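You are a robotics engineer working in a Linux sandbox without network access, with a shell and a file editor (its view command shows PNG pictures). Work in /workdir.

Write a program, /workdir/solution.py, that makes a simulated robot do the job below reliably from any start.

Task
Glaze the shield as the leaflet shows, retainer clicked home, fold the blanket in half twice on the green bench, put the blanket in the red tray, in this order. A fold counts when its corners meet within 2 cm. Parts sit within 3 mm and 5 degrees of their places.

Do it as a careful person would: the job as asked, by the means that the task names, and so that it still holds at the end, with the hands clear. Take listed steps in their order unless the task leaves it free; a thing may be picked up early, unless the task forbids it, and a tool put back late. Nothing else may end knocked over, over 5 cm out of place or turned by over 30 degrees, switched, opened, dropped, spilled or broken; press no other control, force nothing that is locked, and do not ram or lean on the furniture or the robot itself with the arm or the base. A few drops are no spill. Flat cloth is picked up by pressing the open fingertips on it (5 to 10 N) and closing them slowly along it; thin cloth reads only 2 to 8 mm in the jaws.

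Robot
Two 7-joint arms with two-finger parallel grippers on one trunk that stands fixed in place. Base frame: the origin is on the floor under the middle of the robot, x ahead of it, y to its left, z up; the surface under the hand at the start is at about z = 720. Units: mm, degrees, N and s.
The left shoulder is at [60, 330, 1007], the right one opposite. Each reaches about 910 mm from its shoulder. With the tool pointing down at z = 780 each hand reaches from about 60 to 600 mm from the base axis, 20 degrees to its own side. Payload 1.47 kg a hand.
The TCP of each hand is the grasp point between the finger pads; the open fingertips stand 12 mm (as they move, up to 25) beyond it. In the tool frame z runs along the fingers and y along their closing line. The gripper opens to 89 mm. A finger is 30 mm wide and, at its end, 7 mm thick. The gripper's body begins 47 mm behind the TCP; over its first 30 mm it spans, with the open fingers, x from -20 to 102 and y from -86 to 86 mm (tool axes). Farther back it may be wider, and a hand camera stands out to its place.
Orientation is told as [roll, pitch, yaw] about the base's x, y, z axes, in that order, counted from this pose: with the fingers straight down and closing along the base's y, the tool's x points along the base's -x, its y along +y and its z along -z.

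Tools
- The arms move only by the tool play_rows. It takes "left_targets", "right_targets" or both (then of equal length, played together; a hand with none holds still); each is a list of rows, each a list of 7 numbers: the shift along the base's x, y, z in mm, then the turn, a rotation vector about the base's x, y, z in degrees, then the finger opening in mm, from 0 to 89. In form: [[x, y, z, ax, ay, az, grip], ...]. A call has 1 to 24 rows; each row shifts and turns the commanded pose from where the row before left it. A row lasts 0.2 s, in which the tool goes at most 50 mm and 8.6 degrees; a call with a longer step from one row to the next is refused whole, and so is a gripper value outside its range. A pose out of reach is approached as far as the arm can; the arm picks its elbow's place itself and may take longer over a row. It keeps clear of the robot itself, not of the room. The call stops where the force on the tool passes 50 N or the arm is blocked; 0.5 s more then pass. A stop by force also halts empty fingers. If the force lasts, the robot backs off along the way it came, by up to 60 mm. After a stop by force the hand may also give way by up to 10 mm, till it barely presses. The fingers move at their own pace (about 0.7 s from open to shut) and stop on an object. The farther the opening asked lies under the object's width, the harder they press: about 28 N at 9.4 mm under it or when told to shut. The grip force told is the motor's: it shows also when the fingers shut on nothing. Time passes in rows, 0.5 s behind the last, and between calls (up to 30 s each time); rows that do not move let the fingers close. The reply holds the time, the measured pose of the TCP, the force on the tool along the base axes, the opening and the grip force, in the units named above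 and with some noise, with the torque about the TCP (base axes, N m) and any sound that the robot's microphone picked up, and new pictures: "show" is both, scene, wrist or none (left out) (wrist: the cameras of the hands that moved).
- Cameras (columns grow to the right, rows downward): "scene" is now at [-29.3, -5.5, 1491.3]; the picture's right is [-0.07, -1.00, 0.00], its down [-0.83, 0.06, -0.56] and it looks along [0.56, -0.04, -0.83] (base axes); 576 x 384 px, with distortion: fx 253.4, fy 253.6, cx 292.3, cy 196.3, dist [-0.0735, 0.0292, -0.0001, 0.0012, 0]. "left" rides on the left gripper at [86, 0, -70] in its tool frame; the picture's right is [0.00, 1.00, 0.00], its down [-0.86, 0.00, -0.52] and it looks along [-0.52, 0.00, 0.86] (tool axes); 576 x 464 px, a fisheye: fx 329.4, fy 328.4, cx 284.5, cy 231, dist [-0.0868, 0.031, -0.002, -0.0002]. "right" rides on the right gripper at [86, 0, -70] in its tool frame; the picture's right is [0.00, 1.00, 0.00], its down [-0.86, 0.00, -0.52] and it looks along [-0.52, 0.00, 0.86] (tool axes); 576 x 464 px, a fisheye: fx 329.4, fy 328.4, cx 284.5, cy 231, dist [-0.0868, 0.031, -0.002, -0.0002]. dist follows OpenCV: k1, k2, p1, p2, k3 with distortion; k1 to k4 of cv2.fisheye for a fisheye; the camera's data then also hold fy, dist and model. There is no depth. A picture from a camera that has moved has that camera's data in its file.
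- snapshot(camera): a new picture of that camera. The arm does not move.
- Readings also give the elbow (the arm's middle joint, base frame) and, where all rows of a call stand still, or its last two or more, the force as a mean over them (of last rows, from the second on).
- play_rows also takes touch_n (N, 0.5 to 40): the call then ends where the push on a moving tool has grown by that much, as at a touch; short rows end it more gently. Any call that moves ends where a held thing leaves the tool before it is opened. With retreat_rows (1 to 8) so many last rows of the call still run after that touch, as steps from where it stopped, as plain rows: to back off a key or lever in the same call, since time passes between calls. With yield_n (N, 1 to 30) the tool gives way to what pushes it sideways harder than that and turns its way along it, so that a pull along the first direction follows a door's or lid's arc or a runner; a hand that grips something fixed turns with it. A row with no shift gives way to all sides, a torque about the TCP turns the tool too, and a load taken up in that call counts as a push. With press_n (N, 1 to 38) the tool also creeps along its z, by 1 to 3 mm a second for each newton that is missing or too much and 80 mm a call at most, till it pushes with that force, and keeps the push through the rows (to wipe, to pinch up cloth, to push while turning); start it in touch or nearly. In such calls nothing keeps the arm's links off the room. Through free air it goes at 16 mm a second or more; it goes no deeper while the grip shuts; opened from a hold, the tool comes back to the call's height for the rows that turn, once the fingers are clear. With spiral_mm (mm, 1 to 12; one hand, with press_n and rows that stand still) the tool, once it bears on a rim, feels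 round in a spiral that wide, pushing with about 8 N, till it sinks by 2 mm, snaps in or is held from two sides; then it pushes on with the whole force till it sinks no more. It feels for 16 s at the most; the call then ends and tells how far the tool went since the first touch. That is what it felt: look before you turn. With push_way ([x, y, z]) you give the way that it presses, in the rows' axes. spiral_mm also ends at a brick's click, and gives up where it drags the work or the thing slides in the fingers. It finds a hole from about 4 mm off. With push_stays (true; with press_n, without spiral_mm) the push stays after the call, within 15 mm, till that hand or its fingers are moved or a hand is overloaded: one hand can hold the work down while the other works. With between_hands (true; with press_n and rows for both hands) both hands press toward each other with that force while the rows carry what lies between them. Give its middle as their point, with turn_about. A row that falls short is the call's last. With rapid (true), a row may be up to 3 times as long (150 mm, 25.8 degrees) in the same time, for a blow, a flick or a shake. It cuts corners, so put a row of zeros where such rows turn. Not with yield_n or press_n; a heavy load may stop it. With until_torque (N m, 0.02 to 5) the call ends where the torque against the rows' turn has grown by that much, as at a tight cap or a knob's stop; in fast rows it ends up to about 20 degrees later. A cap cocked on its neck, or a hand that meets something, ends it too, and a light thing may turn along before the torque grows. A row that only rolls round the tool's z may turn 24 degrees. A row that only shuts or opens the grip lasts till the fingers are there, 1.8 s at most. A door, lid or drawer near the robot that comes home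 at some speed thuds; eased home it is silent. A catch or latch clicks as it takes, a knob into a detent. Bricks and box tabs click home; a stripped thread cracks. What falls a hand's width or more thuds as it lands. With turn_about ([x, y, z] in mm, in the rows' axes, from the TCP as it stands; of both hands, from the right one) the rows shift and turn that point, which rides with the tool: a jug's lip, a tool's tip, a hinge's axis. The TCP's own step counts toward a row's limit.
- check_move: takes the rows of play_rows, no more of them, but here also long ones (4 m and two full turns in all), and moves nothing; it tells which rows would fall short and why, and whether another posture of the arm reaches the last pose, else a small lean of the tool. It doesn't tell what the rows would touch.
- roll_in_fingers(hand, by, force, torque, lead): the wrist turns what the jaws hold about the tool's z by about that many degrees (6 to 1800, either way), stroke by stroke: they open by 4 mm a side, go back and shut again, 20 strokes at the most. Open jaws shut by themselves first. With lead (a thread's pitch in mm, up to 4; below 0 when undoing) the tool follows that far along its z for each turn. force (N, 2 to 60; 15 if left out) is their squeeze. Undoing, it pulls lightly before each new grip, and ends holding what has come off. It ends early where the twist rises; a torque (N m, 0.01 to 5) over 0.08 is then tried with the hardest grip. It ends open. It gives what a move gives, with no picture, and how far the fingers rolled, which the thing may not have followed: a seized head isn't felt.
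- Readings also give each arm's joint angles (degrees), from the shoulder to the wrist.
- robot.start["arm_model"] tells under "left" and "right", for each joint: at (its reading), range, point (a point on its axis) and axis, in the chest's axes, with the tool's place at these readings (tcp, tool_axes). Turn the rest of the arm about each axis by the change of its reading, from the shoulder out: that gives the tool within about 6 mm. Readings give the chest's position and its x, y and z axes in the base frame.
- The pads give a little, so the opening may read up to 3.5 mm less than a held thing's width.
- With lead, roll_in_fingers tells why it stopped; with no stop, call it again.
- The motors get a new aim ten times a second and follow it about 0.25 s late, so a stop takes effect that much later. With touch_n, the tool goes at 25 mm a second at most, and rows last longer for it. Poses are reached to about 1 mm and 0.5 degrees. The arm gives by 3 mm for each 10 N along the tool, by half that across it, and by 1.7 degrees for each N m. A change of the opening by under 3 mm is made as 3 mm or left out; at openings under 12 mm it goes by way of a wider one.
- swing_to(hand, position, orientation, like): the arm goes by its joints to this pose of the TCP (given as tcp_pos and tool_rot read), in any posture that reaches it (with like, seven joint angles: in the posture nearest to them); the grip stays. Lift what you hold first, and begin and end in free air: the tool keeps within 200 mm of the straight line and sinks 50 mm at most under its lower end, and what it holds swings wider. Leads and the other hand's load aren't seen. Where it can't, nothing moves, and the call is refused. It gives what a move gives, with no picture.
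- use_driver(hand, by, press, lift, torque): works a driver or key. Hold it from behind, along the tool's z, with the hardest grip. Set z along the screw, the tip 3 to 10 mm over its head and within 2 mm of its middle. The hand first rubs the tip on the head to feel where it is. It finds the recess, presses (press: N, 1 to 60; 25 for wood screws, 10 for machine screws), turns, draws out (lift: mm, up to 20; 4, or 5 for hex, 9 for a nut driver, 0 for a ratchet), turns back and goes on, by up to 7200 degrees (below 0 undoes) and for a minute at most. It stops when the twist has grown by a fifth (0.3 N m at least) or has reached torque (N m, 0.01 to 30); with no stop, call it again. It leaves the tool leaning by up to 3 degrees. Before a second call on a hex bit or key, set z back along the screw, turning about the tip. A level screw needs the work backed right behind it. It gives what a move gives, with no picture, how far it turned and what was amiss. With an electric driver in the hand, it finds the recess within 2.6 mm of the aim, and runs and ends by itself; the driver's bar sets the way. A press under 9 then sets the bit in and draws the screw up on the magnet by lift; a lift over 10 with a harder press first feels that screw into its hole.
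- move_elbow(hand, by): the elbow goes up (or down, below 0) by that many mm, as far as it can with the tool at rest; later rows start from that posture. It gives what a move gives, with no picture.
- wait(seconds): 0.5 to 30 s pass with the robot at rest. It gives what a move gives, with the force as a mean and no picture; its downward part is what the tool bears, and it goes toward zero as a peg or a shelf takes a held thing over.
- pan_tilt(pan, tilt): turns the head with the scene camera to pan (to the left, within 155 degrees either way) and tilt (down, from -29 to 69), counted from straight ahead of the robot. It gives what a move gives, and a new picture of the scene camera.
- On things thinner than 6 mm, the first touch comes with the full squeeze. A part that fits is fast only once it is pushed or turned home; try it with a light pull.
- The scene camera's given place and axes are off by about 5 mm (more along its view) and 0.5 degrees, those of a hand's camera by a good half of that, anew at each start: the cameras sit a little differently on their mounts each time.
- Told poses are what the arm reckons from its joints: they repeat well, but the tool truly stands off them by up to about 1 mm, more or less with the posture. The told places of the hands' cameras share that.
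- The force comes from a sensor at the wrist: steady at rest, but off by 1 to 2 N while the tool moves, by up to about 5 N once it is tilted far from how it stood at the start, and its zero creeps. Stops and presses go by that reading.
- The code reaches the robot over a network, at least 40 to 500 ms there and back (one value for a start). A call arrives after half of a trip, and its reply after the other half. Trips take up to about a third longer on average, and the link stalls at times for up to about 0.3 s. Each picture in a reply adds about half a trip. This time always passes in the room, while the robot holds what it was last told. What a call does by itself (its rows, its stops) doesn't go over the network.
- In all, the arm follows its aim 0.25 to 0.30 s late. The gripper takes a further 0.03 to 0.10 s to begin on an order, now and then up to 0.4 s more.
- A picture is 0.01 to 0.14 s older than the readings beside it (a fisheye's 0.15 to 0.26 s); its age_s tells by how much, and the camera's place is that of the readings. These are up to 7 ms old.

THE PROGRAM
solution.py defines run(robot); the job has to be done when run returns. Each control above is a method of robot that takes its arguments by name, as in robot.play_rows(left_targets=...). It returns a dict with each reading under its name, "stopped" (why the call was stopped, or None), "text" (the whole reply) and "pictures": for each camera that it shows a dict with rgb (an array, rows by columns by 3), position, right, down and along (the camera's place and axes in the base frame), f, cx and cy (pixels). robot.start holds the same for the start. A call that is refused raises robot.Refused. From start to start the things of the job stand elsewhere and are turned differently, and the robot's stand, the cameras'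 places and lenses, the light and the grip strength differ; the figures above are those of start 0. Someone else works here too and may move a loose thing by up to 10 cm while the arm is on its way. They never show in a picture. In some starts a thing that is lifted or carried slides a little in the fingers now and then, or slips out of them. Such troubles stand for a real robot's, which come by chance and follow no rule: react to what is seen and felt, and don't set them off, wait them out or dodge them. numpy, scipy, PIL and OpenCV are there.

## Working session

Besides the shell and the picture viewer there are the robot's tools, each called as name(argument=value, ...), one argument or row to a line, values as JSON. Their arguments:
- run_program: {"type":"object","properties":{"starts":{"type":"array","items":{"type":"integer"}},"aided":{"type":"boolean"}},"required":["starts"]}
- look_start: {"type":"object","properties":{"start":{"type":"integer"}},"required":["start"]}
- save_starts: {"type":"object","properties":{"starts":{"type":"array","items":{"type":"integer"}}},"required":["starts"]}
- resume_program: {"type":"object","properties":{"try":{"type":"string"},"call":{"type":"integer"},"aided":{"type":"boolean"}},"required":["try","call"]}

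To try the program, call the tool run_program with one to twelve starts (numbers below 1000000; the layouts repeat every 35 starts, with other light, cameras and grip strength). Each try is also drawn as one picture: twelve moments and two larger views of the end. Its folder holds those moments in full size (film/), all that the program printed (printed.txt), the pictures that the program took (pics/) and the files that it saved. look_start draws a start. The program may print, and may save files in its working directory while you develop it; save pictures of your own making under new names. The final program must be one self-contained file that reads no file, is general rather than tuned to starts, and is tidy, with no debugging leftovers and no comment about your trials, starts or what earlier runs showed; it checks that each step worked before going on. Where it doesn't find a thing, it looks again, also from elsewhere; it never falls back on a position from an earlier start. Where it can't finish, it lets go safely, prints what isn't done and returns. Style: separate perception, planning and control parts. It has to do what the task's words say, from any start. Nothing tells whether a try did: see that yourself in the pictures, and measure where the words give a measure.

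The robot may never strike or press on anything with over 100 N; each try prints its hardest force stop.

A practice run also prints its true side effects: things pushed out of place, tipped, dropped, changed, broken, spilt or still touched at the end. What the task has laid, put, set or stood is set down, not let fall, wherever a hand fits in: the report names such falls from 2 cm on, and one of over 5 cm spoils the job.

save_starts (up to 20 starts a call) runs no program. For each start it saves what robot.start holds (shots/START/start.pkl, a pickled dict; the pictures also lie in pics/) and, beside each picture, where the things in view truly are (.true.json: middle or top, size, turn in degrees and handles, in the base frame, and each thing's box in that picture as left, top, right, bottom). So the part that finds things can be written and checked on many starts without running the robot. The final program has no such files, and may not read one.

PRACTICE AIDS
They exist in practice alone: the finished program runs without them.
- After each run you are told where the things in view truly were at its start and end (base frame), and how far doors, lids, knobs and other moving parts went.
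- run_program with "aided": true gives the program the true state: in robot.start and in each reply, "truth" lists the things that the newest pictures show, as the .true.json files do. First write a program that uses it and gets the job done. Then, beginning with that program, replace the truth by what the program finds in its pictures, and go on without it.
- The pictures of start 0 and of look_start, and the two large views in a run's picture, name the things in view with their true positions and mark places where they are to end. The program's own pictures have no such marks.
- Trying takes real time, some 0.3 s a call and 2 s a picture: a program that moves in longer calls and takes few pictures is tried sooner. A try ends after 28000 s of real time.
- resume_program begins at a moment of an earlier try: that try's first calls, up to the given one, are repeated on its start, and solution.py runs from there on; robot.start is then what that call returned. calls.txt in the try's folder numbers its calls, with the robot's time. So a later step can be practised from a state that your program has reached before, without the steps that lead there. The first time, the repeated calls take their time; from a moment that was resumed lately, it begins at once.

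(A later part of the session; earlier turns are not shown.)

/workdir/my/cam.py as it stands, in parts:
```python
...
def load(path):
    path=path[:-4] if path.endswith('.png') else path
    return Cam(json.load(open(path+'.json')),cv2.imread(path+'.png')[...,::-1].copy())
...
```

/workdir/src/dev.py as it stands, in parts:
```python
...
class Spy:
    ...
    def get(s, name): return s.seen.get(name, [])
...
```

```bash
cd /workdir/runs && for s in 8 9; do echo == $s; grep -v "^press\|^left\|^right\|^chest\|^head" 009_start$s/log.txt | cut -c1-170 ; done
```

```text
== 8
S [756. 365.]
pocket [659.9 369.  742.3] 90.02 1.00
calibrated [656.8 365.3 744. ] 89.82 [ 1.8 -1.9 -3.7 -0.2 -0.4 -0.4] 1.00
candidates cover [(0.75, [497.0, 437.0, 746.0]), (0.63, [495.0, 269.0, 746.0]), (0.53, [277.0, 205.0, 746.0]), (0.53, [721.0, 343.0, 746.0]), (0.44, [721.0, 379.0, 724.0]
measured cover (array([488.3, 443.2, 733.7]), -0.3, 1.1) 1.00
grip 0 -0.11 49.90 [-0.1  0.1  0. ] [ 0.7  0.2 -0. ]
carry [-1.8 -0.2 20.8] [-0.3  0.3 -0.2] 0.89 over 0.93 pocket [-0.4  0.   0. ] 89.93 1.00
inserted stopped in row 3 (left hand): the force on the tool changed  gap 0.93 [ -1.6   1.5 -10.1] [-0.6  0.   0.7]
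OUTCOME 0 cover seated
candidates filter [(0.97, [482.0, 351.0, 724.0])]
measured filter (array([487.6, 348.1, 734.5]), 3.1, 0.7) 0.71
grip 0 0.38 49.90 [-0.1  0.1  0.2] [0.2 0.5 0.6]
carry [-1.5 -0.1 21.7] [0.  0.3 0.1] 0.68 over -0.55 pocket [-1.7 -2.1  0. ] 90.30 1.00
inserted None gap -0.67 [-0.9  1.2 -9.7] [-1.1  0.   4.1]
OUTCOME 1 filter seated
candidates cover [(0.64, [493.0, 269.0, 746.0]), (0.53, [719.0, 339.0, 746.0]), (0.53, [261.0, 201.0, 734.0]), (0.51, [303.0, 183.0, 746.0]), (0.45, [717.0, 375.0, 724.0]
measured cover (array([484.9, 270.3, 733.1]), -0.1, 0.0) 0.99
grip 0 0.66 37.90 [-0.4  0.6  1.4] [0.7 0.  0.6]
OUTCOME 2 cover missed
candidates cover [(0.68, [491.0, 278.0, 746.0]), (0.44, [339.0, 220.0, 724.0]), (0.54, [283.0, 238.0, 746.0]), (0.46, [283.0, 316.0, 746.0]), (0.4, [361.0, 96.0, 746.0])]
measured cover (array([485.2, 280.2, 733.7]), -0.4, 0.6) 0.98
grip 0 0.42 37.70 [-0.2  0.7  1.5] [2.  0.1 4. ]
OUTCOME 2 cover missed
candidates cover [(0.69, [493.0, 272.0, 746.0]), (0.43, [345.0, 230.0, 734.0]), (0.5, [309.0, 226.0, 746.0]), (0.53, [267.0, 244.0, 734.0]), (0.46, [283.0, 324.0, 746.0])
measured cover (array([486.6, 273.2, 732.7]), -0.9, 0.7) 0.99
grip 0 -0.50 49.90 [-0.2  0.   0.1] [-0.4 -0.1 -0.3]
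carry [-0.1 -0.2 19.8] [ 0.7 -0.2 -0.2] 0.93 over 2.08 pocket [-1.7 -1.6  0. ] 90.67 1.00
inserted stopped in row 23 (left hand): the force on the tool changed gap 0.88 [-0.7  0.9 -5.1] [-0.1  0.4  1.4]
OUTCOME 2 cover seated
candidates retainer [(0.91, [499.0, 168.0, 734.0])]
measured retainer (array([494.2, 165.6, 726.2]), 3.5, 1.5) 0.99
grip 0 -0.46 49.90 [0.  0.  0.4] [-0.1 -0.4 -0.4]
carry [ 0.8 -0.1 20.3] [ 0.2  0.2 -0. ] 1.00 over -4.11 pocket [-0.8 -0.8  0. ] 90.86 1.00
inserted stopped in row 19 (left hand): the force on the tool changed gap 3.68 [-1.5  1.9 -0.3] [ 0.  -0.3  0.7]
carry [ 0.8 -0.1 20.4] [ 0.   0.1 -0.1] 1.00 over -4.24 pocket [-0.5 -0.7  0. ] 91.06 1.00
inserted stopped in row 22 (left hand): the force on the tool changed gap 1.14 [-0.3  0.8 -2.9] [1.7 0.1 0.6]
heard: snap
OUTCOME 3 retainer seated
END [('cover ', [652.0, 359.0, 739.0], -89.0, 0), ('cover ', [651.0, 359.0, 734.0], -89.0, 0), ('filter', [652.0, 359.0, 736.0], -89.0, 0), ('lens r', [651.0, 359.0, 747.
== 9
S [756. 365.]
pocket [654.7 368.4 743.3] 89.78 1.00
calibrated [656.7 365.5 744. ] 89.92 [-2.1 -0.9 -3.1 -0.3 -0.   0.2] 1.00
candidates cover [(0.67, [485.0, 440.0, 746.0]), (0.58, [485.0, 272.0, 746.0]), (0.57, [731.0, 412.0, 724.0]), (0.55, [715.0, 320.0, 724.0]), (0.53, [247.0, 200.0, 724.0]
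measured cover (array([477.2, 445.2, 734.2]), -0.2, 0.6) 1.00
grip 0 -0.62 38.40 [-0.2  0.3  2.2] [1.  0.1 2.2]
OUTCOME 0 cover missed
candidates cover [(0.74, [483.0, 433.0, 746.0]), (0.73, [483.0, 279.0, 746.0]), (0.56, [627.0, 349.0, 724.0]), (0.49, [305.0, 379.0, 746.0]), (0.53, [263.0, 395.0, 734.0]
measured cover (array([477.7, 431.8, 733.9]), -0.4, 1.0) 1.00
grip 0 -0.04 38.80 [0.4 1.7 3.6] [1.1 0.6 2.1]
OUTCOME 0 cover missed
candidates cover [(0.77, [478.0, 426.0, 734.0]), (0.73, [482.0, 280.0, 746.0]), (0.44, [338.0, 366.0, 724.0]), (0.45, [626.0, 348.0, 724.0]), (0.53, [280.0, 388.0, 746.0]
measured cover (array([477.8, 425.9, 733.3]), -0.3, 21.2) 1.00
grip 0 0.25 40.80 [-0.9 11.6  4.3] [0.8 7.9 2.3]
OUTCOME 0 cover missed
candidates cover [(0.78, [484.0, 436.0, 746.0]), (0.73, [482.0, 280.0, 746.0]), (0.44, [382.0, 396.0, 746.0]), (0.49, [308.0, 362.0, 746.0]), (0.53, [264.0, 376.0, 734.0]
measured cover (array([477.6, 434.6, 732.8]), -0.0, 0.7) 1.00
grip 0 0.86 50.00 [0.2 0.6 0.3] [ 0.2 -0.2  1.2]
carry [-0.6  0.1 20.9] [-0.4  0.   0. ] 0.89 over 0.90 pocket [-0.1  0.1  0. ] 89.98 1.00
inserted stopped in row 3 (left hand): the force on the tool changed  gap 0.64 [ -0.5   0.5 -10.4] [-0.1  0.3  0.9]
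OUTCOME 0 cover seated
candidates filter [(0.94, [477.0, 368.0, 724.0])]
measured filter (array([482.6, 363.3, 733.5]), 2.6, 0.5) 0.72
grip 0 0.07 50.00 [0.3 0.3 0.2] [ 0.2 -0.6  0.4]
carry [-1.5  0.1 21. ] [-0.1  0.2  0.1] 0.61 over 0.12 pocket [-0.2 -0.2  0. ] 90.03 1.00
inserted None gap -0.93 [-0.9  1.  -9.9] [-1.  -0.8  3.7]
OUTCOME 1 filter seated
candidates cover [(0.59, [484.0, 271.0, 746.0]), (0.55, [706.0, 315.0, 746.0]), (0.53, [246.0, 199.0, 724.0]), (0.52, [284.0, 183.0, 734.0]), (0.52, [246.0, 329.0, 724.0]
measured cover (array([476.4, 271.4, 731.3]), 177.1, 0.8) 0.89
grip 0 0.68 50.00 [0.4 0.1 0.2] [0.2 0.2 0.9]
carry [-0.3  0.1 19.1] [ 0.  -0.1  0.1] 0.89 over 2.55 pocket [-1.5 -2.2  0. ] 90.39 1.00
inserted stopped in row 23 (left hand): the force on the tool changed gap 1.44 [-1.2  0.6 -4.6] [0.3 0.2 1.3]
OUTCOME 2 cover seated
candidates retainer [(0.97, [499.0, 161.0, 734.0])]
measured retainer (array([494.7, 159.4, 727.1]), 172.2, 1.7) 1.00
grip 0 -0.14 50.00 [ 0.3 -0.3 -0.1] [0.1 0.2 0.1]
carry [ 0.1  0.1 22.1] [-0.4 -0.1  0.1] 1.00 over -5.86 pocket [-0.3 -1.   0. ] 90.72 1.00
inserted stopped in row 21 (left hand): the force on the tool changed gap 1.28 [-1.4  0.8 -2.7] [0.2 0.6 0.9]
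heard: snap
OUTCOME 3 retainer seated
END [('cover ', [654.0, 360.0, 739.0], -89.0, 0), ('cover ', [654.0, 360.0, 734.0], -89.0, 0), ('filter', [655.0, 360.0, 736.0], -89.0, 0), ('lens r', [655.0, 361.0, 747.
```

```bash
cd /workdir && python3 - <<'E'
import json,glob,re
for s in (11,):
    for f in sorted(glob.glob('runs/009_start%d/v/*_left.json'%s))[:60]:
        d=json.load(open(f))
        t=[(u['name'][:6],u.get('centre'),u.get('tilt')) for u in d['truth'] if u['name'] in('cover lens','filter lens','hand shield')]
        print(f[-13:-10],d['reading']['left_tcp_pos'],t)
E
grep -A3 "touch_n': 6" runs/009_start11/calls.log | grep -v STOP | cut -c1-150 | head -40
```

```text
003 [613.2, 330.3, 1100.4] [('cover ', [482.0, 223.0, 733.0], 0), ('cover ', [480.0, 384.0, 733.0], 0), ('filter', [488.0, 312.0, 733.0], 0), ('hand s', [756.0, 315.0, 744.0], 0)]
004 [652.9, 326.1, 829.6] [('cover ', [482.0, 223.0, 733.0], 0), ('cover ', [480.0, 384.0, 733.0], 0), ('filter', [488.0, 312.0, 733.0], 0), ('hand s', [756.0, 315.0, 744.0], 0)]
005 [654.2, 342.6, 800.3] [('cover ', [482.0, 223.0, 733.0], 0), ('cover ', [480.0, 384.0, 733.0], 0), ('filter', [488.0, 312.0, 733.0], 0), ('hand s', [756.0, 315.0, 744.0], 0)]
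006 [593.9, 322.6, 849.9] [('cover ', [482.0, 223.0, 733.0], 0), ('cover ', [480.0, 384.0, 733.0], 0), ('filter', [488.0, 312.0, 733.0], 0), ('hand s', [756.0, 315.0, 744.0], 0)]
007 [639.9, 316.2, 830.1] [('cover ', [482.0, 223.0, 733.0], 0), ('cover ', [480.0, 384.0, 733.0], 0), ('filter', [488.0, 312.0, 733.0], 0), ('hand s', [756.0, 315.0, 744.0], 0)]
008 [655.0, 299.1, 820.5] [('cover ', [482.0, 223.0, 733.0], 0), ('cover ', [480.0, 384.0, 733.0], 0), ('filter', [488.0, 312.0, 733.0], 0), ('hand s', [756.0, 315.0, 744.0], 0)]
009 [604.7, 204.4, 1009.7] [('cover ', [482.0, 223.0, 733.0], 0), ('cover ', [480.0, 384.0, 733.0], 0), ('filter', [488.0, 312.0, 733.0], 0), ('hand s', [756.0, 315.0, 744.0], 0)]
010 [484.4, 408.2, 850.6] [('cover ', [482.0, 223.0, 733.0], 0), ('cover ', [480.0, 384.0, 733.0], 0), ('filter', [488.0, 312.0, 733.0], 0), ('hand s', [756.0, 315.0, 744.0], 0)]
011 [478.6, 349.2, 850.8] [('cover ', [482.0, 223.0, 733.0], 0), ('cover ', [480.0, 384.0, 733.0], 0), ('filter', [488.0, 312.0, 733.0], 0), ('hand s', [756.0, 315.0, 744.0], 0)]
016 [658.0, 350.7, 811.3] [('cover ', [482.0, 223.0, 733.0], 0), ('cover ', [648.0, 339.0, 745.0], 0), ('filter', [488.0, 312.0, 733.0], 0), ('hand s', [756.0, 315.0, 744.0], 0)]
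018 [675.8, 350.3, 909.9] [('cover ', [482.0, 223.0, 733.0], 0), ('cover ', [648.0, 339.0, 745.0], 0), ('filter', [488.0, 312.0, 733.0], 0), ('hand s', [756.0, 315.0, 744.0], 0)]
019 [675.4, 344.3, 850.3] [('cover ', [482.0, 223.0, 733.0], 0), ('cover ', [648.0, 339.0, 745.0], 0), ('filter', [488.0, 312.0, 733.0], 0), ('hand s', [756.0, 315.0, 744.0], 0)]
020 [616.1, 344.8, 851.4] [('cover ', [482.0, 223.0, 733.0], 0), ('cover ', [648.0, 339.0, 745.0], 0), ('filter', [488.0, 312.0, 733.0], 0), ('hand s', [756.0, 315.0, 744.0], 0)]
025 [657.7, 350.3, 812.2] [('cover ', [482.0, 223.0, 733.0], 0), ('cover ', [658.0, 352.0, 791.0], 0), ('filter', [488.0, 312.0, 733.0], 0), ('hand s', [756.0, 315.0, 744.0], 0)]
030 [656.9, 349.4, 813.0] [('cover ', [482.0, 223.0, 733.0], 0), ('cover ', [657.0, 351.0, 792.0], 0), ('filter', [488.0, 312.0, 733.0], 0), ('hand s', [754.0, 314.0, 744.0], 0)]
034 [655.3, 348.5, 812.7] [('cover ', [482.0, 223.0, 733.0], 0), ('cover ', [655.0, 350.0, 791.0], 0), ('filter', [488.0, 312.0, 733.0], 0), ('hand s', [753.0, 314.0, 744.0], 0)]
038 [654.0, 347.8, 811.7] [('cover ', [482.0, 223.0, 733.0], 0), ('cover ', [654.0, 349.0, 790.0], 0), ('filter', [488.0, 312.0, 733.0], 0), ('hand s', [751.0, 313.0, 744.0], 0)]
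047 [499.0, 383.4, 910.3] [('cover ', [482.0, 223.0, 733.0], 0), ('cover ', [480.0, 384.0, 733.0], 0), ('filter', [488.0, 312.0, 733.0], 0), ('hand s', [751.0, 312.0, 744.0], 0)]
048 [484.0, 413.6, 850.8] [('cover ', [482.0, 223.0, 733.0], 0), ('cover ', [480.0, 384.0, 733.0], 0), ('filter', [488.0, 312.0, 733.0], 0), ('hand s', [751.0, 312.0, 744.0], 0)]
049 [479.0, 353.6, 850.7] [('cover ', [482.0, 223.0, 733.0], 0), ('cover ', [480.0, 384.0, 733.0], 0), ('filter', [488.0, 312.0, 733.0], 0), ('hand s', [751.0, 312.0, 744.0], 0)]
054 [652.0, 345.8, 810.8] [('cover ', [482.0, 223.0, 733.0], 0), ('cover ', [652.0, 347.0, 790.0], 1), ('filter', [488.0, 312.0, 733.0], 0), ('hand s', [751.0, 312.0, 744.0], 0)]
058 [650.5, 343.9, 812.2] [('cover ', [482.0, 223.0, 733.0], 0), ('cover ', [650.0, 345.0, 792.0], 1), ('filter', [488.0, 312.0, 733.0], 0), ('hand s', [749.0, 311.0, 744.0], 0)]
062 [668.8, 308.0, 909.8] [('cover ', [482.0, 223.0, 733.0], 0), ('cover ', [650.0, 316.0, 745.0], 0), ('filter', [488.0, 312.0, 733.0], 0), ('hand s', [749.0, 311.0, 744.0], 0)]
063 [674.5, 331.3, 851.2] [('cover ', [482.0, 223.0, 733.0], 0), ('cover ', [650.0, 316.0, 745.0], 0), ('filter', [488.0, 312.0, 733.0], 0), ('hand s', [749.0, 311.0, 744.0], 0)]
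064 [619.4, 306.9, 850.6] [('cover ', [482.0, 223.0, 733.0], 0), ('cover ', [650.0, 316.0, 745.0], 0), ('filter', [488.0, 312.0, 733.0], 0), ('hand s', [749.0, 311.0, 744.0], 0)]
070 [668.0, 315.0, 910.0] [('cover ', [482.0, 223.0, 733.0], 0), ('cover ', [654.0, 317.0, 745.0], 0), ('filter', [488.0, 312.0, 733.0], 0), ('hand s', [749.0, 311.0, 744.0], 0)]
071 [678.0, 334.6, 850.5] [('cover ', [482.0, 223.0, 733.0], 0), ('cover ', [654.0, 317.0, 745.0], 0), ('filter', [488.0, 312.0, 733.0], 0), ('hand s', [749.0, 311.0, 744.0], 0)]
072 [624.5, 309.7, 851.1] [('cover ', [482.0, 223.0, 733.0], 0), ('cover ', [654.0, 317.0, 745.0], 0), ('filter', [488.0, 312.0, 733.0], 0), ('hand s', [749.0, 311.0, 744.0], 0)]
078 [672.1, 315.0, 910.7] [('cover ', [482.0, 223.0, 733.0], 0), ('cover ', [659.0, 318.0, 745.0], 0), ('filter', [488.0, 312.0, 733.0], 0), ('hand s', [749.0, 311.0, 744.0], 0)]
079 [683.3, 335.5, 851.0] [('cover ', [482.0, 223.0, 733.0], 0), ('cover ', [659.0, 318.0, 745.0], 0), ('filter', [488.0, 312.0, 733.0], 0), ('hand s', [749.0, 311.0, 744.0], 0)]
080 [628.4, 310.0, 850.6] [('cover ', [482.0, 223.0, 733.0], 0), ('cover ', [659.0, 318.0, 745.0], 0), ('filter', [488.0, 312.0, 733.0], 0), ('hand s', [749.0, 311.0, 744.0], 0)]
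085 [650.2, 343.4, 812.8] [('cover ', [482.0, 223.0, 733.0], 0), ('cover ', [650.0, 344.0, 790.0], 1), ('filter', [488.0, 312.0, 733.0], 0), ('hand s', [748.0, 311.0, 744.0], 0)]
090 [649.2, 343.6, 812.5] [('cover ', [482.0, 223.0, 733.0], 0), ('cover ', [649.0, 344.0, 790.0], 1), ('filter', [488.0, 312.0, 733.0], 0), ('hand s', [747.0, 310.0, 744.0], 0)]
095 [647.5, 342.1, 812.6] [('cover ', [482.0, 223.0, 733.0], 0), ('cover ', [647.0, 343.0, 790.0], 0), ('filter', [488.0, 312.0, 733.0], 0), ('hand s', [746.0, 310.0, 744.0], 0)]
100 [645.5, 341.0, 811.9] [('cover ', [482.0, 223.0, 733.0], 0), ('cover ', [646.0, 342.0, 789.0], 0), ('filter', [488.0, 312.0, 733.0], 0), ('hand s', [745.0, 309.0, 744.0], 0)]
106 [594.3, 194.2, 1010.2] [('cover ', [482.0, 223.0, 733.0], 0), ('cover ', [645.0, 303.0, 734.0], 0), ('filter', [488.0, 312.0, 733.0], 0), ('hand s', [743.0, 308.0, 744.0], 0)]
107 [471.6, 347.4, 829.2] [('cover ', [482.0, 223.0, 733.0], 0), ('cover ', [645.0, 303.0, 734.0], 0), ('filter', [488.0, 312.0, 733.0], 0), ('hand s', [743.0, 308.0, 744.0], 0)]
108 [467.4, 287.2, 828.6] [('cover ', [482.0, 223.0, 733.0], 0), ('cover ', [645.0, 303.0, 734.0], 0), ('filter', [488.0, 312.0, 733.0], 0), ('hand s', [743.0, 308.0, 744.0], 0)]
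113 [644.5, 339.2, 811.4] [('cover ', [482.0, 223.0, 733.0], 0), ('cover ', [645.0, 303.0, 734.0], 0), ('filter', [644.0, 340.0, 791.0], 0), ('hand s', [743.0, 308.0, 744.0], 0)]
118 [592.5, 192.4, 1009.5] [('cover ', [482.0, 223.0, 733.0], 0), ('cover ', [645.0, 302.0, 734.0], 0), ('filter', [644.0, 302.0, 736.0], 0), ('hand s', [743.0, 307.0, 744.0], 0)]
119 [485.0, 252.5, 851.5] [('cover ', [482.0, 223.0, 733.0], 0), ('cover ', [645.0, 302.0, 734.0], 0), ('filter', [644.0, 302.0, 736.0], 0), ('hand s', [743.0, 307.0, 744.0], 0)]
120 [484.8, 191.8, 851.0] [('cover ', [482.0, 223.0, 733.0], 0), ('cover ', [645.0, 302.0, 734.0], 0), ('filter', [644.0, 302.0, 736.0], 0), ('hand s', [743.0, 307.0, 744.0], 0)]
125 [644.6, 338.2, 810.7] [('cover ', [644.0, 340.0, 791.0], 0), ('cover ', [645.0, 302.0, 734.0], 0), ('filter', [644.0, 302.0, 736.0], 0), ('hand s', [743.0, 307.0, 744.0], 0)]
129 [643.2, 337.5, 812.2] [('cover ', [643.0, 339.0, 793.0], 1), ('cover ', [644.0, 301.0, 734.0], 0), ('filter', [643.0, 301.0, 736.0], 0), ('hand s', [742.0, 306.0, 744.0], 0)]
133 [641.5, 335.8, 811.9] [('cover ', [642.0, 337.0, 792.0], 0), ('cover ', [643.0, 300.0, 734.0], 0), ('filter', [643.0, 300.0, 736.0], 0), ('hand s', [742.0, 306.0, 744.0], 0)]
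137 [639.7, 335.0, 812.0] [('cover ', [640.0, 336.0, 792.0], 0), ('cover ', [642.0, 298.0, 734.0], 0), ('filter', [642.0, 298.0, 736.0], 0), ('hand s', [740.0, 305.0, 744.0], 0)]
145 [658.9, 298.0, 910.1] [('cover ', [481.0, 223.0, 733.0], 0), ('cover ', [641.0, 298.0, 734.0], 0), ('filter', [640.0, 298.0, 736.0], 0), ('hand s', [739.0, 304.0, 744.0], 0)]
146 [648.5, 360.4, 828.9] [('cover ', [481.0, 223.0, 733.0], 0), ('cover ', [641.0, 298.0, 734.0], 0), ('filter', [640.0, 298.0, 736.0], 0), ('hand s', [739.0, 304.0, 744.0], 0)]
147 [628.2, 304.8, 829.3] [('cover ', [481.0, 223.0, 733.0], 0), ('cover ', [641.0, 298.0, 734.0], 0), ('filter', [640.0, 298.0, 736.0], 0), ('hand s', [739.0, 304.0, 744.0], 0)]
148 [613.5, 372.9, 828.9] [('cover ', [481.0, 223.0, 733.0], 0), ('cover ', [641.0, 298.0, 734.0], 0), ('filter', [640.0, 298.0, 736.0], 0), ('hand s', [739.0, 304.0, 744.0], 0)]
149 [593.8, 316.4, 828.7] [('cover ', [481.0, 223.0, 733.0], 0), ('cover ', [641.0, 298.0, 734.0], 0), ('filter', [640.0, 298.0, 736.0], 0), ('hand s', [739.0, 304.0, 744.0], 0)]
150 [590.0, 187.8, 1010.0] [('cover ', [481.0, 223.0, 733.0], 0), ('cover ', [641.0, 298.0, 734.0], 0), ('filter', [640.0, 298.0, 736.0], 0), ('hand s', [739.0, 304.0, 744.0], 0)]
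151 [605.4, 287.4, 829.5] [('cover ', [481.0, 223.0, 733.0], 0), ('cover ', [641.0, 298.0, 734.0], 0), ('filter', [640.0, 298.0, 736.0], 0), ('hand s', [739.0, 304.0, 744.0], 0)]
152 [665.7, 287.1, 828.6] [('cover ', [481.0, 223.0, 733.0], 0), ('cover ', [641.0, 298.0, 734.0], 0), ('filter', [640.0, 298.0, 736.0], 0), ('hand s', [739.0, 304.0, 744.0], 0)]
153 [499.4, 222.7, 910.4] [('cover ', [481.0, 223.0, 733.0], 0), ('cover ', [641.0, 298.0, 734.0], 0), ('filter', [640.0, 298.0, 736.0], 0), ('hand s', [739.0, 304.0, 744.0], 0)]
154 [482.0, 249.9, 850.8] [('cover ', [481.0, 223.0, 733.0], 0), ('cover ', [641.0, 298.0, 734.0], 0), ('filter', [640.0, 298.0, 736.0], 0), ('hand s', [739.0, 304.0, 744.0], 0)]
155 [482.5, 191.3, 851.0] [('cover ', [481.0, 223.0, 733.0], 0), ('cover ', [641.0, 298.0, 734.0], 0), ('filter', [640.0, 298.0, 736.0], 0), ('hand s', [739.0, 304.0, 744.0], 0)]
160 [639.8, 334.2, 812.1] [('cover ', [640.0, 336.0, 792.0], 1), ('cover ', [641.0, 298.0, 734.0], 0), ('filter', [640.0, 298.0, 736.0], 0), ('hand s', [739.0, 304.0, 744.0], 0)]
164 [638.3, 332.8, 811.8] [('cover ', [638.0, 335.0, 791.0], 0), ('cover ', [640.0, 297.0, 734.0], 0), ('filter', [639.0, 297.0, 736.0], 0), ('hand s', [738.0, 304.0, 744.0], 0)]
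168 [637.5, 332.9, 812.2] [('cover ', [637.0, 335.0, 792.0], 0), ('cover ', [639.0, 297.0, 734.0], 0), ('filter', [638.0, 296.0, 736.0], 0), ('hand s', [737.0, 304.0, 744.0], 0)]
#27 play_rows {'touch_n': 6} t=60.7 w=116(+12)
    l n=24 p[655.5, 311.7, 758.3] r[-0.1, -0.3, 90.2] F[-1.9, 0.4, 4.1] w49.9/26.8 q[ -1  40   3  97  -4  44 -86]
#28 play_rows {'touch_n': 6} t=62.1 w=120(+4)
    l n=3 p[655.6, 311.6, 758.4] r[0.1, -0.4, 90.2] F[0.1, 0.2, 1.0] w49.9/27.1 q[ -1  40   3  97  -4  44 -86]
#29 play_rows {} t=63.3 w=123(+2)
--
#32 play_rows {'touch_n': 6} t=72.3 w=141(+11)
    l n=24 p[653.9, 310.5, 758.3] r[0.0, -0.3, 90.3] F[0.1, -0.2, 0.8] w49.9/27.2 q[ -2  39   4  97  -4  44 -85]
#33 play_rows {} t=73.5 w=143(+3)
--
#36 play_rows {'touch_n': 6} t=82.7 w=160(+10)
    l n=24 p[652.8, 308.9, 758.3] r[-0.3, -0.6, 90.7] F[-0.1, 0.3, 0.8] w49.9/26.6 q[ -2  39   5  98  -6  43 -84]
#37 play_rows {} t=83.9 w=163(+3)
--
#40 play_rows {'touch_n': 6} t=92.8 w=178(+9)
    l n=24 p[652.1, 307.4, 758.3] r[-0.2, -0.4, 91.0] F[-1.7, 0.1, 4.1] w49.9/26.9 q[ -3  39   6  98  -6  43 -83]
#41 play_rows {'touch_n': 6} t=94.1 w=181(+4)
    l n=3 p[652.1, 307.4, 758.4] r[-0.2, -0.5, 91.0] F[0.1, 0.0, 0.6] w49.9/27.1 q[ -3  39   6  98  -6  43 -83]
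#42 play_rows {} t=95.3 w=183(+2)
--
#56 play_rows {'touch_n': 6} t=125.8 w=235(+7)
    l n=24 p[649.8, 306.8, 765.6] r[-1.7, -0.6, 91.5] F[1.4, 0.0, 0.6] w49.9/26.5 q[ -4  37   7 100  -7  41 -81]
#57 play_rows {} t=127.0 w=237(+2)
--
#87 play_rows {'touch_n': 6} t=188.0 w=343(+13)
    l n=24 p[649.1, 306.0, 758.3] r[-0.4, -0.7, 91.2] F[-1.1, 0.4, 4.2] w49.9/27.5 q[ -6  39  10  99 -10  43 -80]
#88 play_rows {'touch_n': 6} t=189.0 w=346(+3)
    l n=2 p[649.2, 306.0, 758.1] r[-0.3, -0.7, 91.2] F[-2.9, 0.7, 7.7] w49.9/27.2 q[ -6  39  10  99 -10  43 -80]
#89 play_rows {} t=190.3 w=348(+2)
    l n=3 p[648.5, 305.7, 807.3] r[-0.5, -0.8, 91.2] F[0.3, 0.3, -0.1] w49.9/27.0 q[ -6  34  10  98  -9  48 -80]
--
#92 play_rows {'touch_n': 6} t=199.2 w=363(+9)
    l n=24 p[647.1, 304.8, 758.4] r[0.2, -0.4, 91.7] F[-0.1, 0.3, 2.3] w49.9/27.0 q[ -6  39  10  98 -10  44 -79]
#93 play_rows {'touch_n': 6} t=200.6 w=365(+2)
    l n=3 p[647.3, 304.8, 758.4] r[0.3, -0.4, 91.7] F[-0.1, 0.0, 1.8] w49.9/27.4 q[ -6  39  10  98 -10  44 -79]
#94 play_rows {} t=202.0 w=369(+4)
--
#97 play_rows {'touch_n': 6} t=210.9 w=392(+14)
    l n=24 p[646.2, 303.4, 758.1] r[-0.2, -0.1, 92.0] F[-1.5, 0.6, 4.1] w49.9/26.9 q[ -7  39  11  99 -10  43 -79]
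#98 play_rows {'touch_n': 6} t=212.0 w=394(+2)
```

```bash
cd /workdir && python3 - <<'E'
import cv2,numpy as np
a=[cv2.imread(f'runs/009_start{s}/v/{n:03d}_left.png') for s,n in ((11,5),(11,7),(8,5),(8,7))]
cv2.imwrite('my/o.png',np.vstack([np.hstack(a[:2]),np.hstack(a[2:])]))
E
for s in 2 5 6 7 8 9 10; do echo == $s; grep -A1 "touch_n': 6" runs/009_start$s/calls.log | grep "^ *l n" | cut -c1-130 | head -5; done
```

```text
== 2
    l n=24 p[606.1, 413.7, 756.0] r[-0.1, 0.3, 90.2] F[-0.4, 0.0, 1.4] w49.9/27.1 q[  -7   33   -2  109    2   38 -100]
    l n=3 p[606.4, 413.8, 756.0] r[-0.1, 0.3, 90.2] F[-0.2, -0.2, 1.1] w49.9/27.2 q[  -7   33   -2  109    2   38 -100]
== 5
    l n=24 p[554.7, 312.5, 755.8] r[-0.1, 0.1, 90.6] F[-0.7, 0.1, 2.2] w50.0/26.6 q[  7  25  -5 123   4  32 -91]
    l n=3 p[554.5, 312.6, 755.8] r[-0.1, 0.1, 90.6] F[0.1, 0.2, 0.6] w50.0/27.5 q[  7  25  -5 123   4  32 -91]
    l n=24 p[554.0, 311.2, 757.2] r[-0.4, -0.7, 89.8] F[-2.8, 0.2, 3.8] w50.0/26.5 q[ 10  25  -8 123   5  32 -91]
    l n=1 p[554.1, 311.2, 757.0] r[-0.4, -0.7, 89.8] F[-4.0, 0.5, 5.8] w50.0/27.1 q[ 10  25  -8 123   5  32 -91]
    l n=23 p[553.6, 309.2, 760.4] r[0.1, -0.2, 90.5] F[-0.4, 0.1, 1.0] w50.0/26.4 q[  9  24  -6 123   4  33 -90]
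== 6
    l n=24 p[555.7, 363.3, 756.2] r[0.2, 0.1, 90.0] F[-1.1, 0.1, 4.7] w50.0/26.7 q[  2  25  -6 122   5  33 -97]
    l n=2 p[555.5, 363.3, 756.2] r[0.0, 0.1, 90.0] F[0.7, 0.2, 0.5] w50.0/26.7 q[  2  25  -6 122   5  32 -97]
    l n=24 p[556.4, 362.1, 757.4] r[0.3, 0.0, 90.3] F[-0.4, 0.3, 1.9] w50.0/26.9 q[  1  25  -4 122   3  33 -96]
    l n=22 p[554.8, 362.1, 760.2] r[-0.9, 0.0, 90.5] F[0.1, -0.2, 0.8] w50.0/27.0 q[ -6  24   2 124  -1  32 -92]
    l n=21 p[555.0, 362.0, 771.1] r[-0.3, 0.0, 90.8] F[0.5, 0.6, 1.1] w50.0/26.5 q[ -7  23   3 123  -2  34 -91]
== 7
    l n=24 p[605.5, 313.9, 756.1] r[0.1, 0.0, 90.4] F[-0.2, 0.1, 0.8] w49.9/26.1 q[  2  32  -1 110   1  38 -88]
    l n=3 p[605.4, 313.9, 756.1] r[0.1, 0.0, 90.4] F[-0.4, 0.4, 0.7] w49.9/26.7 q[  2  32  -1 110   1  38 -88]
    l n=24 p[605.4, 313.6, 757.8] r[0.1, 0.0, 90.0] F[-0.1, 0.2, 0.6] w49.9/27.5 q[  4  32  -2 110   2  38 -89]
    l n=22 p[603.8, 311.5, 760.4] r[-0.5, 0.3, 90.9] F[-0.2, 0.6, 1.3] w49.9/27.6 q[  2  31   0 112   1  37 -88]
    l n=22 p[602.3, 312.4, 772.5] r[-2.6, -0.1, 90.8] F[0.8, 2.3, 0.9] w49.9/26.9 q[  2  28   0 114   0  35 -87]
== 8
    l n=24 p[654.6, 361.6, 755.8] r[0.0, -0.4, 90.3] F[0.3, 0.0, 0.2] w49.9/26.6 q[ -5  40   2  97  -3  43 -91]
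    l n=3 p[654.7, 361.7, 755.7] r[0.0, -0.4, 90.3] F[-0.6, 0.0, 0.7] w49.9/26.5 q[ -5  40   2  97  -3  43 -91]
    l n=24 p[653.3, 360.8, 757.6] r[0.0, 0.1, 90.4] F[-1.0, 0.2, 1.8] w49.9/26.5 q[ -6  40   3  97  -3  43 -91]
    l n=1 p[653.4, 360.8, 757.5] r[0.0, 0.1, 90.4] F[-1.1, 0.0, 4.1] w49.9/26.8 q[ -6  40   3  97  -3  44 -91]
    l n=23 p[651.6, 360.6, 759.7] r[-0.9, -0.1, 90.7] F[-0.1, 0.4, 1.4] w49.9/26.8 q[ -9  39   7  99  -7  42 -88]
== 9
    l n=24 p[656.4, 364.6, 755.4] r[0.3, 0.0, 90.0] F[0.1, 0.0, 1.1] w50.0/26.3 q[ -8  40   5  96  -5  44 -90]
    l n=3 p[656.3, 364.6, 755.5] r[0.3, 0.0, 90.0] F[-0.1, 0.3, 0.9] w50.0/26.4 q[ -8  40   5  96  -5  44 -90]
    l n=24 p[655.4, 362.9, 756.7] r[0.0, -0.3, 90.0] F[-0.4, 0.3, 1.7] w50.0/27.1 q[ -8  40   6  96  -6  44 -89]
    l n=1 p[655.5, 362.9, 756.6] r[0.1, -0.3, 90.0] F[-1.0, -0.8, 3.7] w50.0/26.7 q[ -8  40   6  96  -6  44 -89]
    l n=23 p[654.3, 361.9, 759.5] r[-0.2, 0.2, 90.4] F[0.3, 0.2, 1.3] w50.0/27.6 q[-10  40   8  97  -7  44 -89]
== 10
    l n=24 p[555.6, 413.9, 756.4] r[-0.2, -0.1, 90.5] F[-0.5, 0.2, 0.8] w50.0/26.7 q[  -1   26   -8  121    6   33 -104]
    l n=24 p[555.6, 412.4, 758.0] r[-0.3, 0.0, 90.4] F[-0.6, 0.1, 0.4] w50.0/27.1 q[  20   29  -30  121   24   36 -116]
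    l n=23 p[555.3, 410.1, 760.2] r[-0.4, -0.3, 90.9] F[-0.5, 0.5, 0.0] w50.0/26.9 q[  24   30  -33  121   27   36 -117]
    l n=22 p[554.6, 409.0, 770.2] r[0.2, -0.4, 91.5] F[-0.3, -0.2, 1.0] w50.0/26.8 q[  21   28  -31  120   22   38 -113]
```

View /workdir/my/o.png

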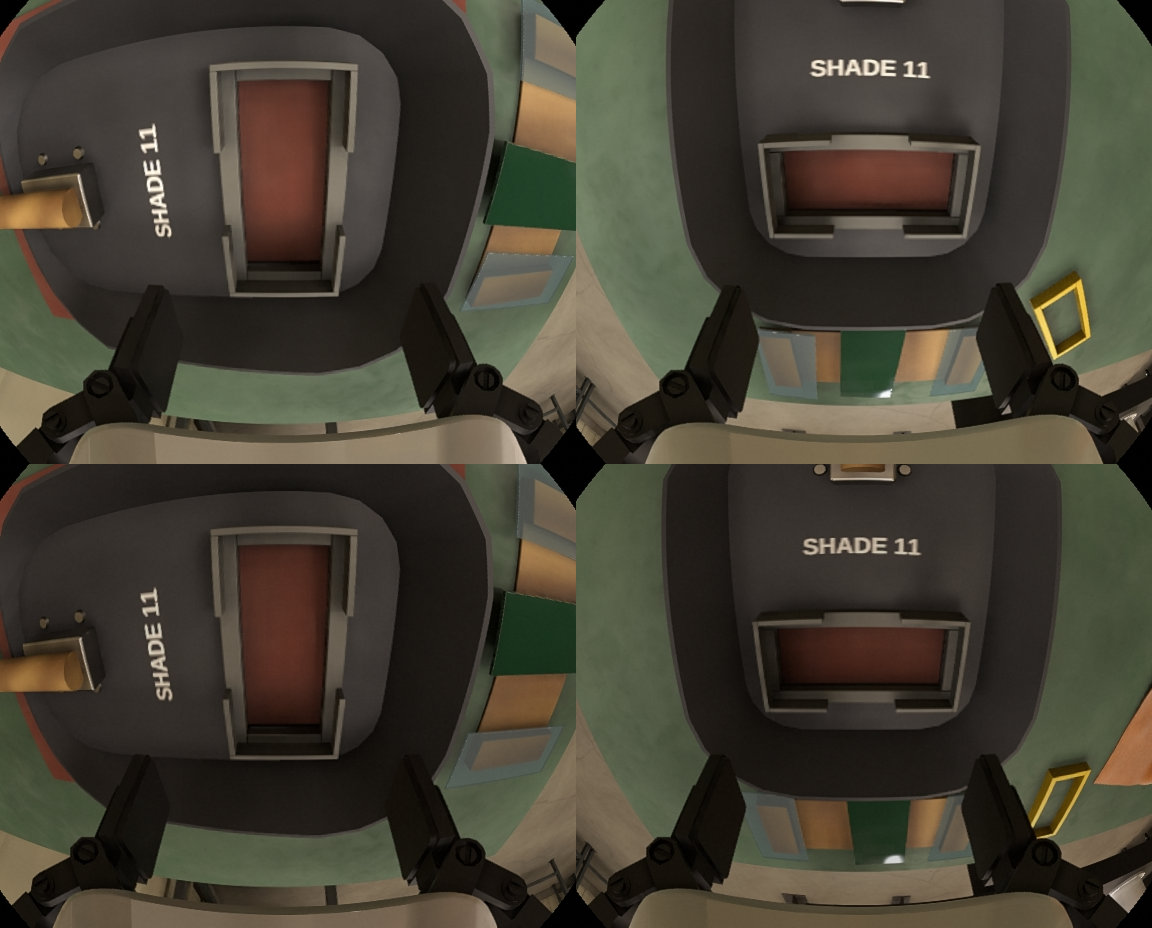

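```bash
cd /workdir/runs && awk '/^#(65|66|67|68|69|73|74|75|76|81|82|83) /{p=1} /^#/{if(!($1 ~ /^#(65|66|67|68|69|73|74|75|76|81|82|83)$/))p=0} p' 009_start11/calls.log | cut -c1-200; for s in 2 6 10; do echo == $s; grep -v "^press\|^left\|^right\|^chest\|^head\|^candid" 009_start$s/log.txt | cut -c1-150 | head -42; done
```

```text
#65 play_rows {} t=141.4 w=263(+2)
    l n=5 p[650.9, 315.0, 778.3] r[0.0, 0.1, 114.1] F[0.6, -0.2, 0.6] w62.4/0.1 q[ -2  37   4  98  -4  45 -62]
#66 play_rows {'touch_n': 3} t=143.4 w=266(+3)
    l n=7 p[649.8, 314.8, 766.9] r[-0.1, -0.3, 113.6] F[0.5, -0.2, 1.2] w62.4/0.4 q[ -2  38   4  98  -4  44 -62]
    STOP stopped in row 7 (left hand): the force on the tool changed by as much as was asked; the commanded pose now lies on the row's line, as far along as the tool got
#67 play_rows {} t=145.6 w=270(+5)
    l n=4 p[650.8, 314.4, 772.7] r[-0.4, -0.2, 113.7] F[-0.1, -0.1, 1.5] w35.5/0.6 q[ -2  37   4  98  -4  44 -62]
    STOP stopped in row 3 (left hand): the held thing left the tool; the commanded pose is now the measured one
#68 play_rows {} t=147.2 w=272(+2)
    l n=3 p[651.8, 314.4, 772.4] r[-0.3, -0.2, 113.7] F[0.1, 0.0, 0.2] w60.2/0.1 q[ -2  37   4  98  -4  44 -62]
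#69 play_rows {} t=148.2 w=273(+1)
    l n=2 p[651.3, 314.5, 812.0] r[-0.3, -0.2, 113.7] F[0.1, 0.2, 0.1] w60.2/0.0 q[ -2  33   5  98  -4  49 -62]
#73 play_rows {} t=157.0 w=289(+3)
    l n=5 p[654.1, 315.3, 780.2] r[-0.1, -0.2, 113.4] F[0.2, 0.1, 0.2] w62.7/0.1 q[ -3  37   5  97  -4  46 -62]
#74 play_rows {'touch_n': 3} t=159.4 w=293(+4)
    l n=7 p[654.5, 315.8, 766.6] r[-0.3, -0.3, 113.4] F[0.5, -0.3, 0.5] w61.4/0.4 q[ -3  38   5  97  -5  44 -62]
    STOP stopped in row 7 (left hand): the force on the tool changed by as much as was asked; the commanded pose now lies on the row's line, as far along as the tool got
#75 play_rows {} t=161.6 w=296(+4)
    l n=4 p[655.6, 315.1, 772.5] r[-0.5, -0.1, 113.4] F[-2.6, 0.5, 10.4] w36.8/2.5 q[ -3  38   5  97  -5  45 -62]
#76 play_rows {} t=164.1 w=300(+4)
    l n=3 p[654.7, 314.8, 772.4] r[-0.3, -0.2, 113.4] F[0.4, 0.0, 0.3] w60.2/0.0 q[ -3  38   5  97  -5  45 -62]
#81 play_rows {} t=173.9 w=316(+2)
    l n=5 p[658.9, 315.9, 780.1] r[0.0, 0.2, 113.6] F[0.4, 0.1, 0.4] w62.7/0.0 q[ -3  38   6  96  -4  46 -62]
#82 play_rows {'touch_n': 3} t=175.9 w=318(+2)
    l n=7 p[659.3, 316.4, 766.8] r[-0.2, -0.3, 113.1] F[0.0, -0.2, 0.4] w62.7/0.1 q[ -3  39   5  96  -5  45 -62]
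#83 play_rows {} t=177.9 w=321(+3)
    l n=4 p[660.2, 317.2, 768.3] r[-0.5, -0.5, 113.0] F[1.2, 0.1, 4.3] w49.9/27.1 q[ -3  39   5  96  -6  45 -62]
== 2
S [706. 415.]
pocket [609.9 413.9 747. ] 89.98 1.00
calibrated [606.8 415.1 744. ] 90.02 [ 3.  -0.3  2.  -0.  -0.1  0. ] 1.00
measured cover (array([440.8, 327.8, 733.5]), -0.4, 0.4) 0.95
grip 0 -0.08 49.90 [ 0.   0.  -0.5] [ 0.3 -0.2  0. ]
carry [-0.7  0.  20.4] [ 0.2 -0.1 -0. ] 0.98 over 1.28 pocket [ 0.2 -0.   0. ] 90.08 1.00
inserted stopped in row 3 (left hand): the force on the tool changed  gap 1.60 [-0.6  0.6 -9.4] [-0.2 -0.2  1.1]
OUTCOME 0 cover seated
measured filter (array([443.5, 402.3, 734.5]), 4.1, 0.4) 0.72
grip 0 0.04 49.90 [-0.2  0.3 -0.1] [-0.4 -0.   0. ]
OUTCOME 1 filter lost
measured filter (array([443.5, 403.2, 734.6]), 6.6, 0.5) 0.76
grip 0 -0.14 49.90 [-0.3  0.   0. ] [ 0.2 -0.2 -0.1]
OUTCOME 1 filter lost
measured filter (array([596.9, 435.8, 743.5]), 133.0, 8.7) 0.52
measured filter (array([596.8, 435.9, 743.3]), 133.0, 10.0) 0.58
touched early 0 5.13
grip 28 0.99 38.40 [-6.4 -3.9 11.3] [ 0.3 -2.5  5.6]
OUTCOME 1 filter missed
measured filter (array([600.6, 437.3, 743.6]), 126.5, 10.5) 0.47
measured filter (array([600.6, 437.2, 744.2]), 126.3, 9.2) 0.47
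measured filter (array([600.5, 437.2, 744.3]), 126.3, 9.2) 0.45
measured filter (array([600.4, 437.4, 744.2]), 126.5, 8.3) 0.51
measured filter (array([600.1, 437.4, 743.7]), 126.3, 10.0) 0.42
END [('cover ', [607.0, 415.0, 734.0], -90.0, 0), ('cover ', [437.0, 484.0, 733.0], -4.0, 0), ('filter', [600.0, 438.0, 744.0], -54.0, 8), ('lens r', 
CRASH Traceback (most recent call last):
  File "solution.py", line 929, in run
    try: fn(Spy(robot))
         ~~^^^^^^^^^^^^
  File "solution.py", line 938, in experiment
    try: G.glaze()
         ~~~~~~~^^
  File "solution.py", line 697, in glaze
    outcome = self.fit_part(step, kind, floor)
  File "solution.py", line 709, in fit_part
    part = self.find_part(kind, self.hints.get(step))
  File "solution.py", line 792, in find_part
    raise Trouble(f"no {kind} was found")
<run_path>.Trouble: no filter was found

== 6
S [656. 365.]
pocket [556.9 358.  748.2] 90.24 1.00
calibrated [557.  365.2 744. ] 90.00 [ 0.5  2.9  6.4  0.3  0.2 -0.2] 1.00
measured cover (array([376.5, 445.6, 733.3]), 8.8, 0.4) 0.98
grip 0 0.47 50.00 [0.1 0.  0. ] [ 0.6 -0.1  0.6]
OUTCOME 0 cover lost
measured cover (array([415.3, 437. , 733.4]), 167.3, 0.6) 0.98
grip 0 -0.13 50.00 [-0.2 -0.2  0.1] [-0.3  0.3  0.1]
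carry [-0.7  0.1 20. ] [-0.3 -0.2  0. ] 0.91 over 1.68 pocket [-0.2  0.1  0. ] 90.02 1.00
inserted stopped in row 2 (left hand): the force on the tool changed  gap 2.16 [-1.3  1.4 -8.8] [0.7 0.2 0.5]
OUTCOME 0 cover seated
measured filter (array([384. , 350.7, 730.7]), 5.6, 5.7) 0.51
measured filter (array([383. , 350.8, 730.8]), 5.0, 7.0) 0.47
measured filter (array([389.8, 350.7, 734.5]), 7.1, 0.3) 0.59
grip 0 0.07 50.00 [0.  0.3 0. ] [ 0.6 -0.5  0.2]
carry [-1.3  0.1 20.8] [-0.4  0.1 -0.1] 0.66 over 0.49 pocket [-0.8 -1.4  0. ] 90.29 1.00
inserted stopped in row 24 (left hand): the force on the tool changed gap 0.10 [-0.5 -0.1 -8.9] [-0.4  0.3  1.9]
OUTCOME 1 filter seated
measured cover (array([519.8, 345.8, 729.6]), 87.5, 41.8) 0.33
measured cover (array([385.5, 269.8, 734.4]), 0.1, 0.2) 0.99
grip 0 -0.37 50.00 [-0.2 -0.4  0.5] [-0.2  0.2 -0.2]
carry [-0.3  0.  20.6] [ 1. -0. -0.] 0.98 over 1.39 pocket [-0.2 -0.6  0. ] 90.25 1.00
inserted stopped in row 22 (left hand): the force on the tool changed gap 0.57 [-0.8  0.7 -5.4] [ 0.1 -0.2  0.8]
OUTCOME 2 cover seated
measured retainer (array([341.3,  -7. , 727.7]), 102.2, 0.7) 1.00
grip 0 0.37 50.00 [ 0.  -0.1 -0.1] [-0.4  0.2  0.6]
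carry [ 0.1  0.1 22.4] [ 0.4 -0.  -0.1] 1.00 over -6.15 pocket [-0.2 -0.4  0. ] 90.52 1.00
inserted stopped in row 21 (left hand): the force on the tool changed gap 2.17 [-0.9  0.6 -1.8] [0.5 0.6 1.1]
carry [ 0.   0.1 22.5] [ 0.5 -0.  -0. ] 1.00 over -6.16 pocket [-0.6 -0.9  0. ] 90.70 1.00
inserted stopped in row 22 (left hand): the force on the tool changed gap 2.24 [-0.3  0.5 -1.8] [0.2 0.2 0.8]
carry [ 0.   0.2 22.5] [ 0.6 -0.   0. ] 1.00 over -6.12 pocket [-0.7 -0.6  0. ] 90.71 1.00
inserted stopped in row 21 (left hand): the force on the tool changed gap 2.43 [-0.6  0.9 -1.6] [0.3 0.8 0.9]
carry [-0.   0.2 22.5] [ 0.5 -0.  -0. ] 1.00 over -6.15 pocket [-2.1 -1.1  0. ] 90.65 1.00
inserted stopped in row 14 (left hand): the force on the tool changed gap 8.76 [-0.1  0.2  4.8] [0.3 0.  1.1]
OUTCOME 3 retainer blocked
measured cover (array([555.3, 356.7, 744.8]), 90.7, 1.6) 0.70
grip 0 -0.01 38.30 [-0.1 -0.3  0.1] [-0.1 -0.1 -0. ]
OUTCOME 2 cover missed
measured cover (array([555. , 357. , 743.8]), 90.9, 1.5) 0.70
grip 0 -0.41 38.10 [-0.3  0.2  1.6] [0.5 0.4 0.4]
OUTCOME 2 cover missed
measured cover (array([552.8, 356.3, 744.7]), 91.1, 9.9) 0.72
== 10
S [656. 415.]
pocket [556.4 414.3 742.7] 89.94 1.00
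calibrated [557.3 415.9 744. ] 90.17 [-1.5  1.3 -0.7  0.2 -0.2  0.1] 1.00
measured cover (array([378.9, 318.7, 732.3]), 166.7, 0.7) 0.95
grip 0 -0.06 50.00 [-0.2  0.   0.2] [-0.3 -0.2  0. ]
carry [-0.3  0.3 19.6] [ 0.3  0.2 -0.2] 0.98 over 2.11 pocket [-0.5 -0.2  0. ] 90.18 1.00
inserted stopped in row 24 (left hand): the force on the tool changed gap 2.76 [-1.5  1.4 -8.2] [-0.5  0.2  0.8]
OUTCOME 0 cover seated
measured filter (array([391.8, 407.4, 731.9]), 4.1, 0.8) 0.73
grip 0 0.56 50.00 [0.  0.2 0.4] [ 0.8 -0.8  0.8]
OUTCOME 1 filter lost
measured filter (array([428.4, 400.2, 751.9]), 159.4, 18.4) 0.74
grip 0 -0.13 50.00 [-0.9  0.5  0.6] [-0.4 -0.1 -0.1]
carry [-0.4  0.2 18.3] [-5.9 -0.3  0.2] 0.61 over 5.36 pocket [-0.5 -1.8  0. ] 90.24 1.00
OUTCOME 1 filter askew
measured filter (array([392.3, 407.5, 733.2]), 3.8, 0.7) 0.81
grip 0 0.08 50.00 [-0.5  0.4 -0.1] [ 0.3 -0.8  0.2]
carry [-0.5  0.1 20.4] [ 0.1  0.3 -0.1] 0.77 over 0.76 pocket [-0.3  0.3  0. ] 90.44 1.00
inserted stopped in row 23 (left hand): the force on the tool changed gap 1.13 [-1.4  0.5 -7.9] [-0.6  0.1  0.4]
OUTCOME 1 filter seated
measured cover (array([380.4, 490.4, 732.5]), 13.5, 1.0) 0.98
grip 0 0.70 50.00 [-0.1  0.3 -0.4] [ 0.4 -0.5  0.6]
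carry [-1.3  0.2 20.4] [0.3 0.2 0. ] 1.00 over 1.38 pocket [-0.6 -1.6  0. ] 91.07 1.00
inserted stopped in row 23 (left hand): the force on the tool changed gap 0.85 [-1.1  0.2 -5.2] [-0.5  0.5  0. ]
OUTCOME 2 cover seated
measured retainer (array([427.6, 229.3, 727.2]), -1.1, 1.3) 1.00
grip 0 -0.18 50.00 [-0.3  0.6 -0.3] [ 0.1  0.1 -0.1]
carry [-0.6  0.2 22.3] [-0.3  0.3  0. ] 1.00 over -6.03 pocket [-0.1 -1.3  0. ] 91.38 1.00
inserted stopped in row 22 (left hand): the force on the tool changed gap 1.43 [-1.6  1.1 -2.6] [-0.3 -0.2  1. ]
heard: snap
OUTCOME 3 retainer seated
END [('cover ', [554.0, 409.0, 734.0], -88.0, 0), ('cover ', [554.0, 409.0, 739.0], -88.0, 0), ('filter', [554.0, 409.0, 736.0], -88.0, 0), ('lens r',
```

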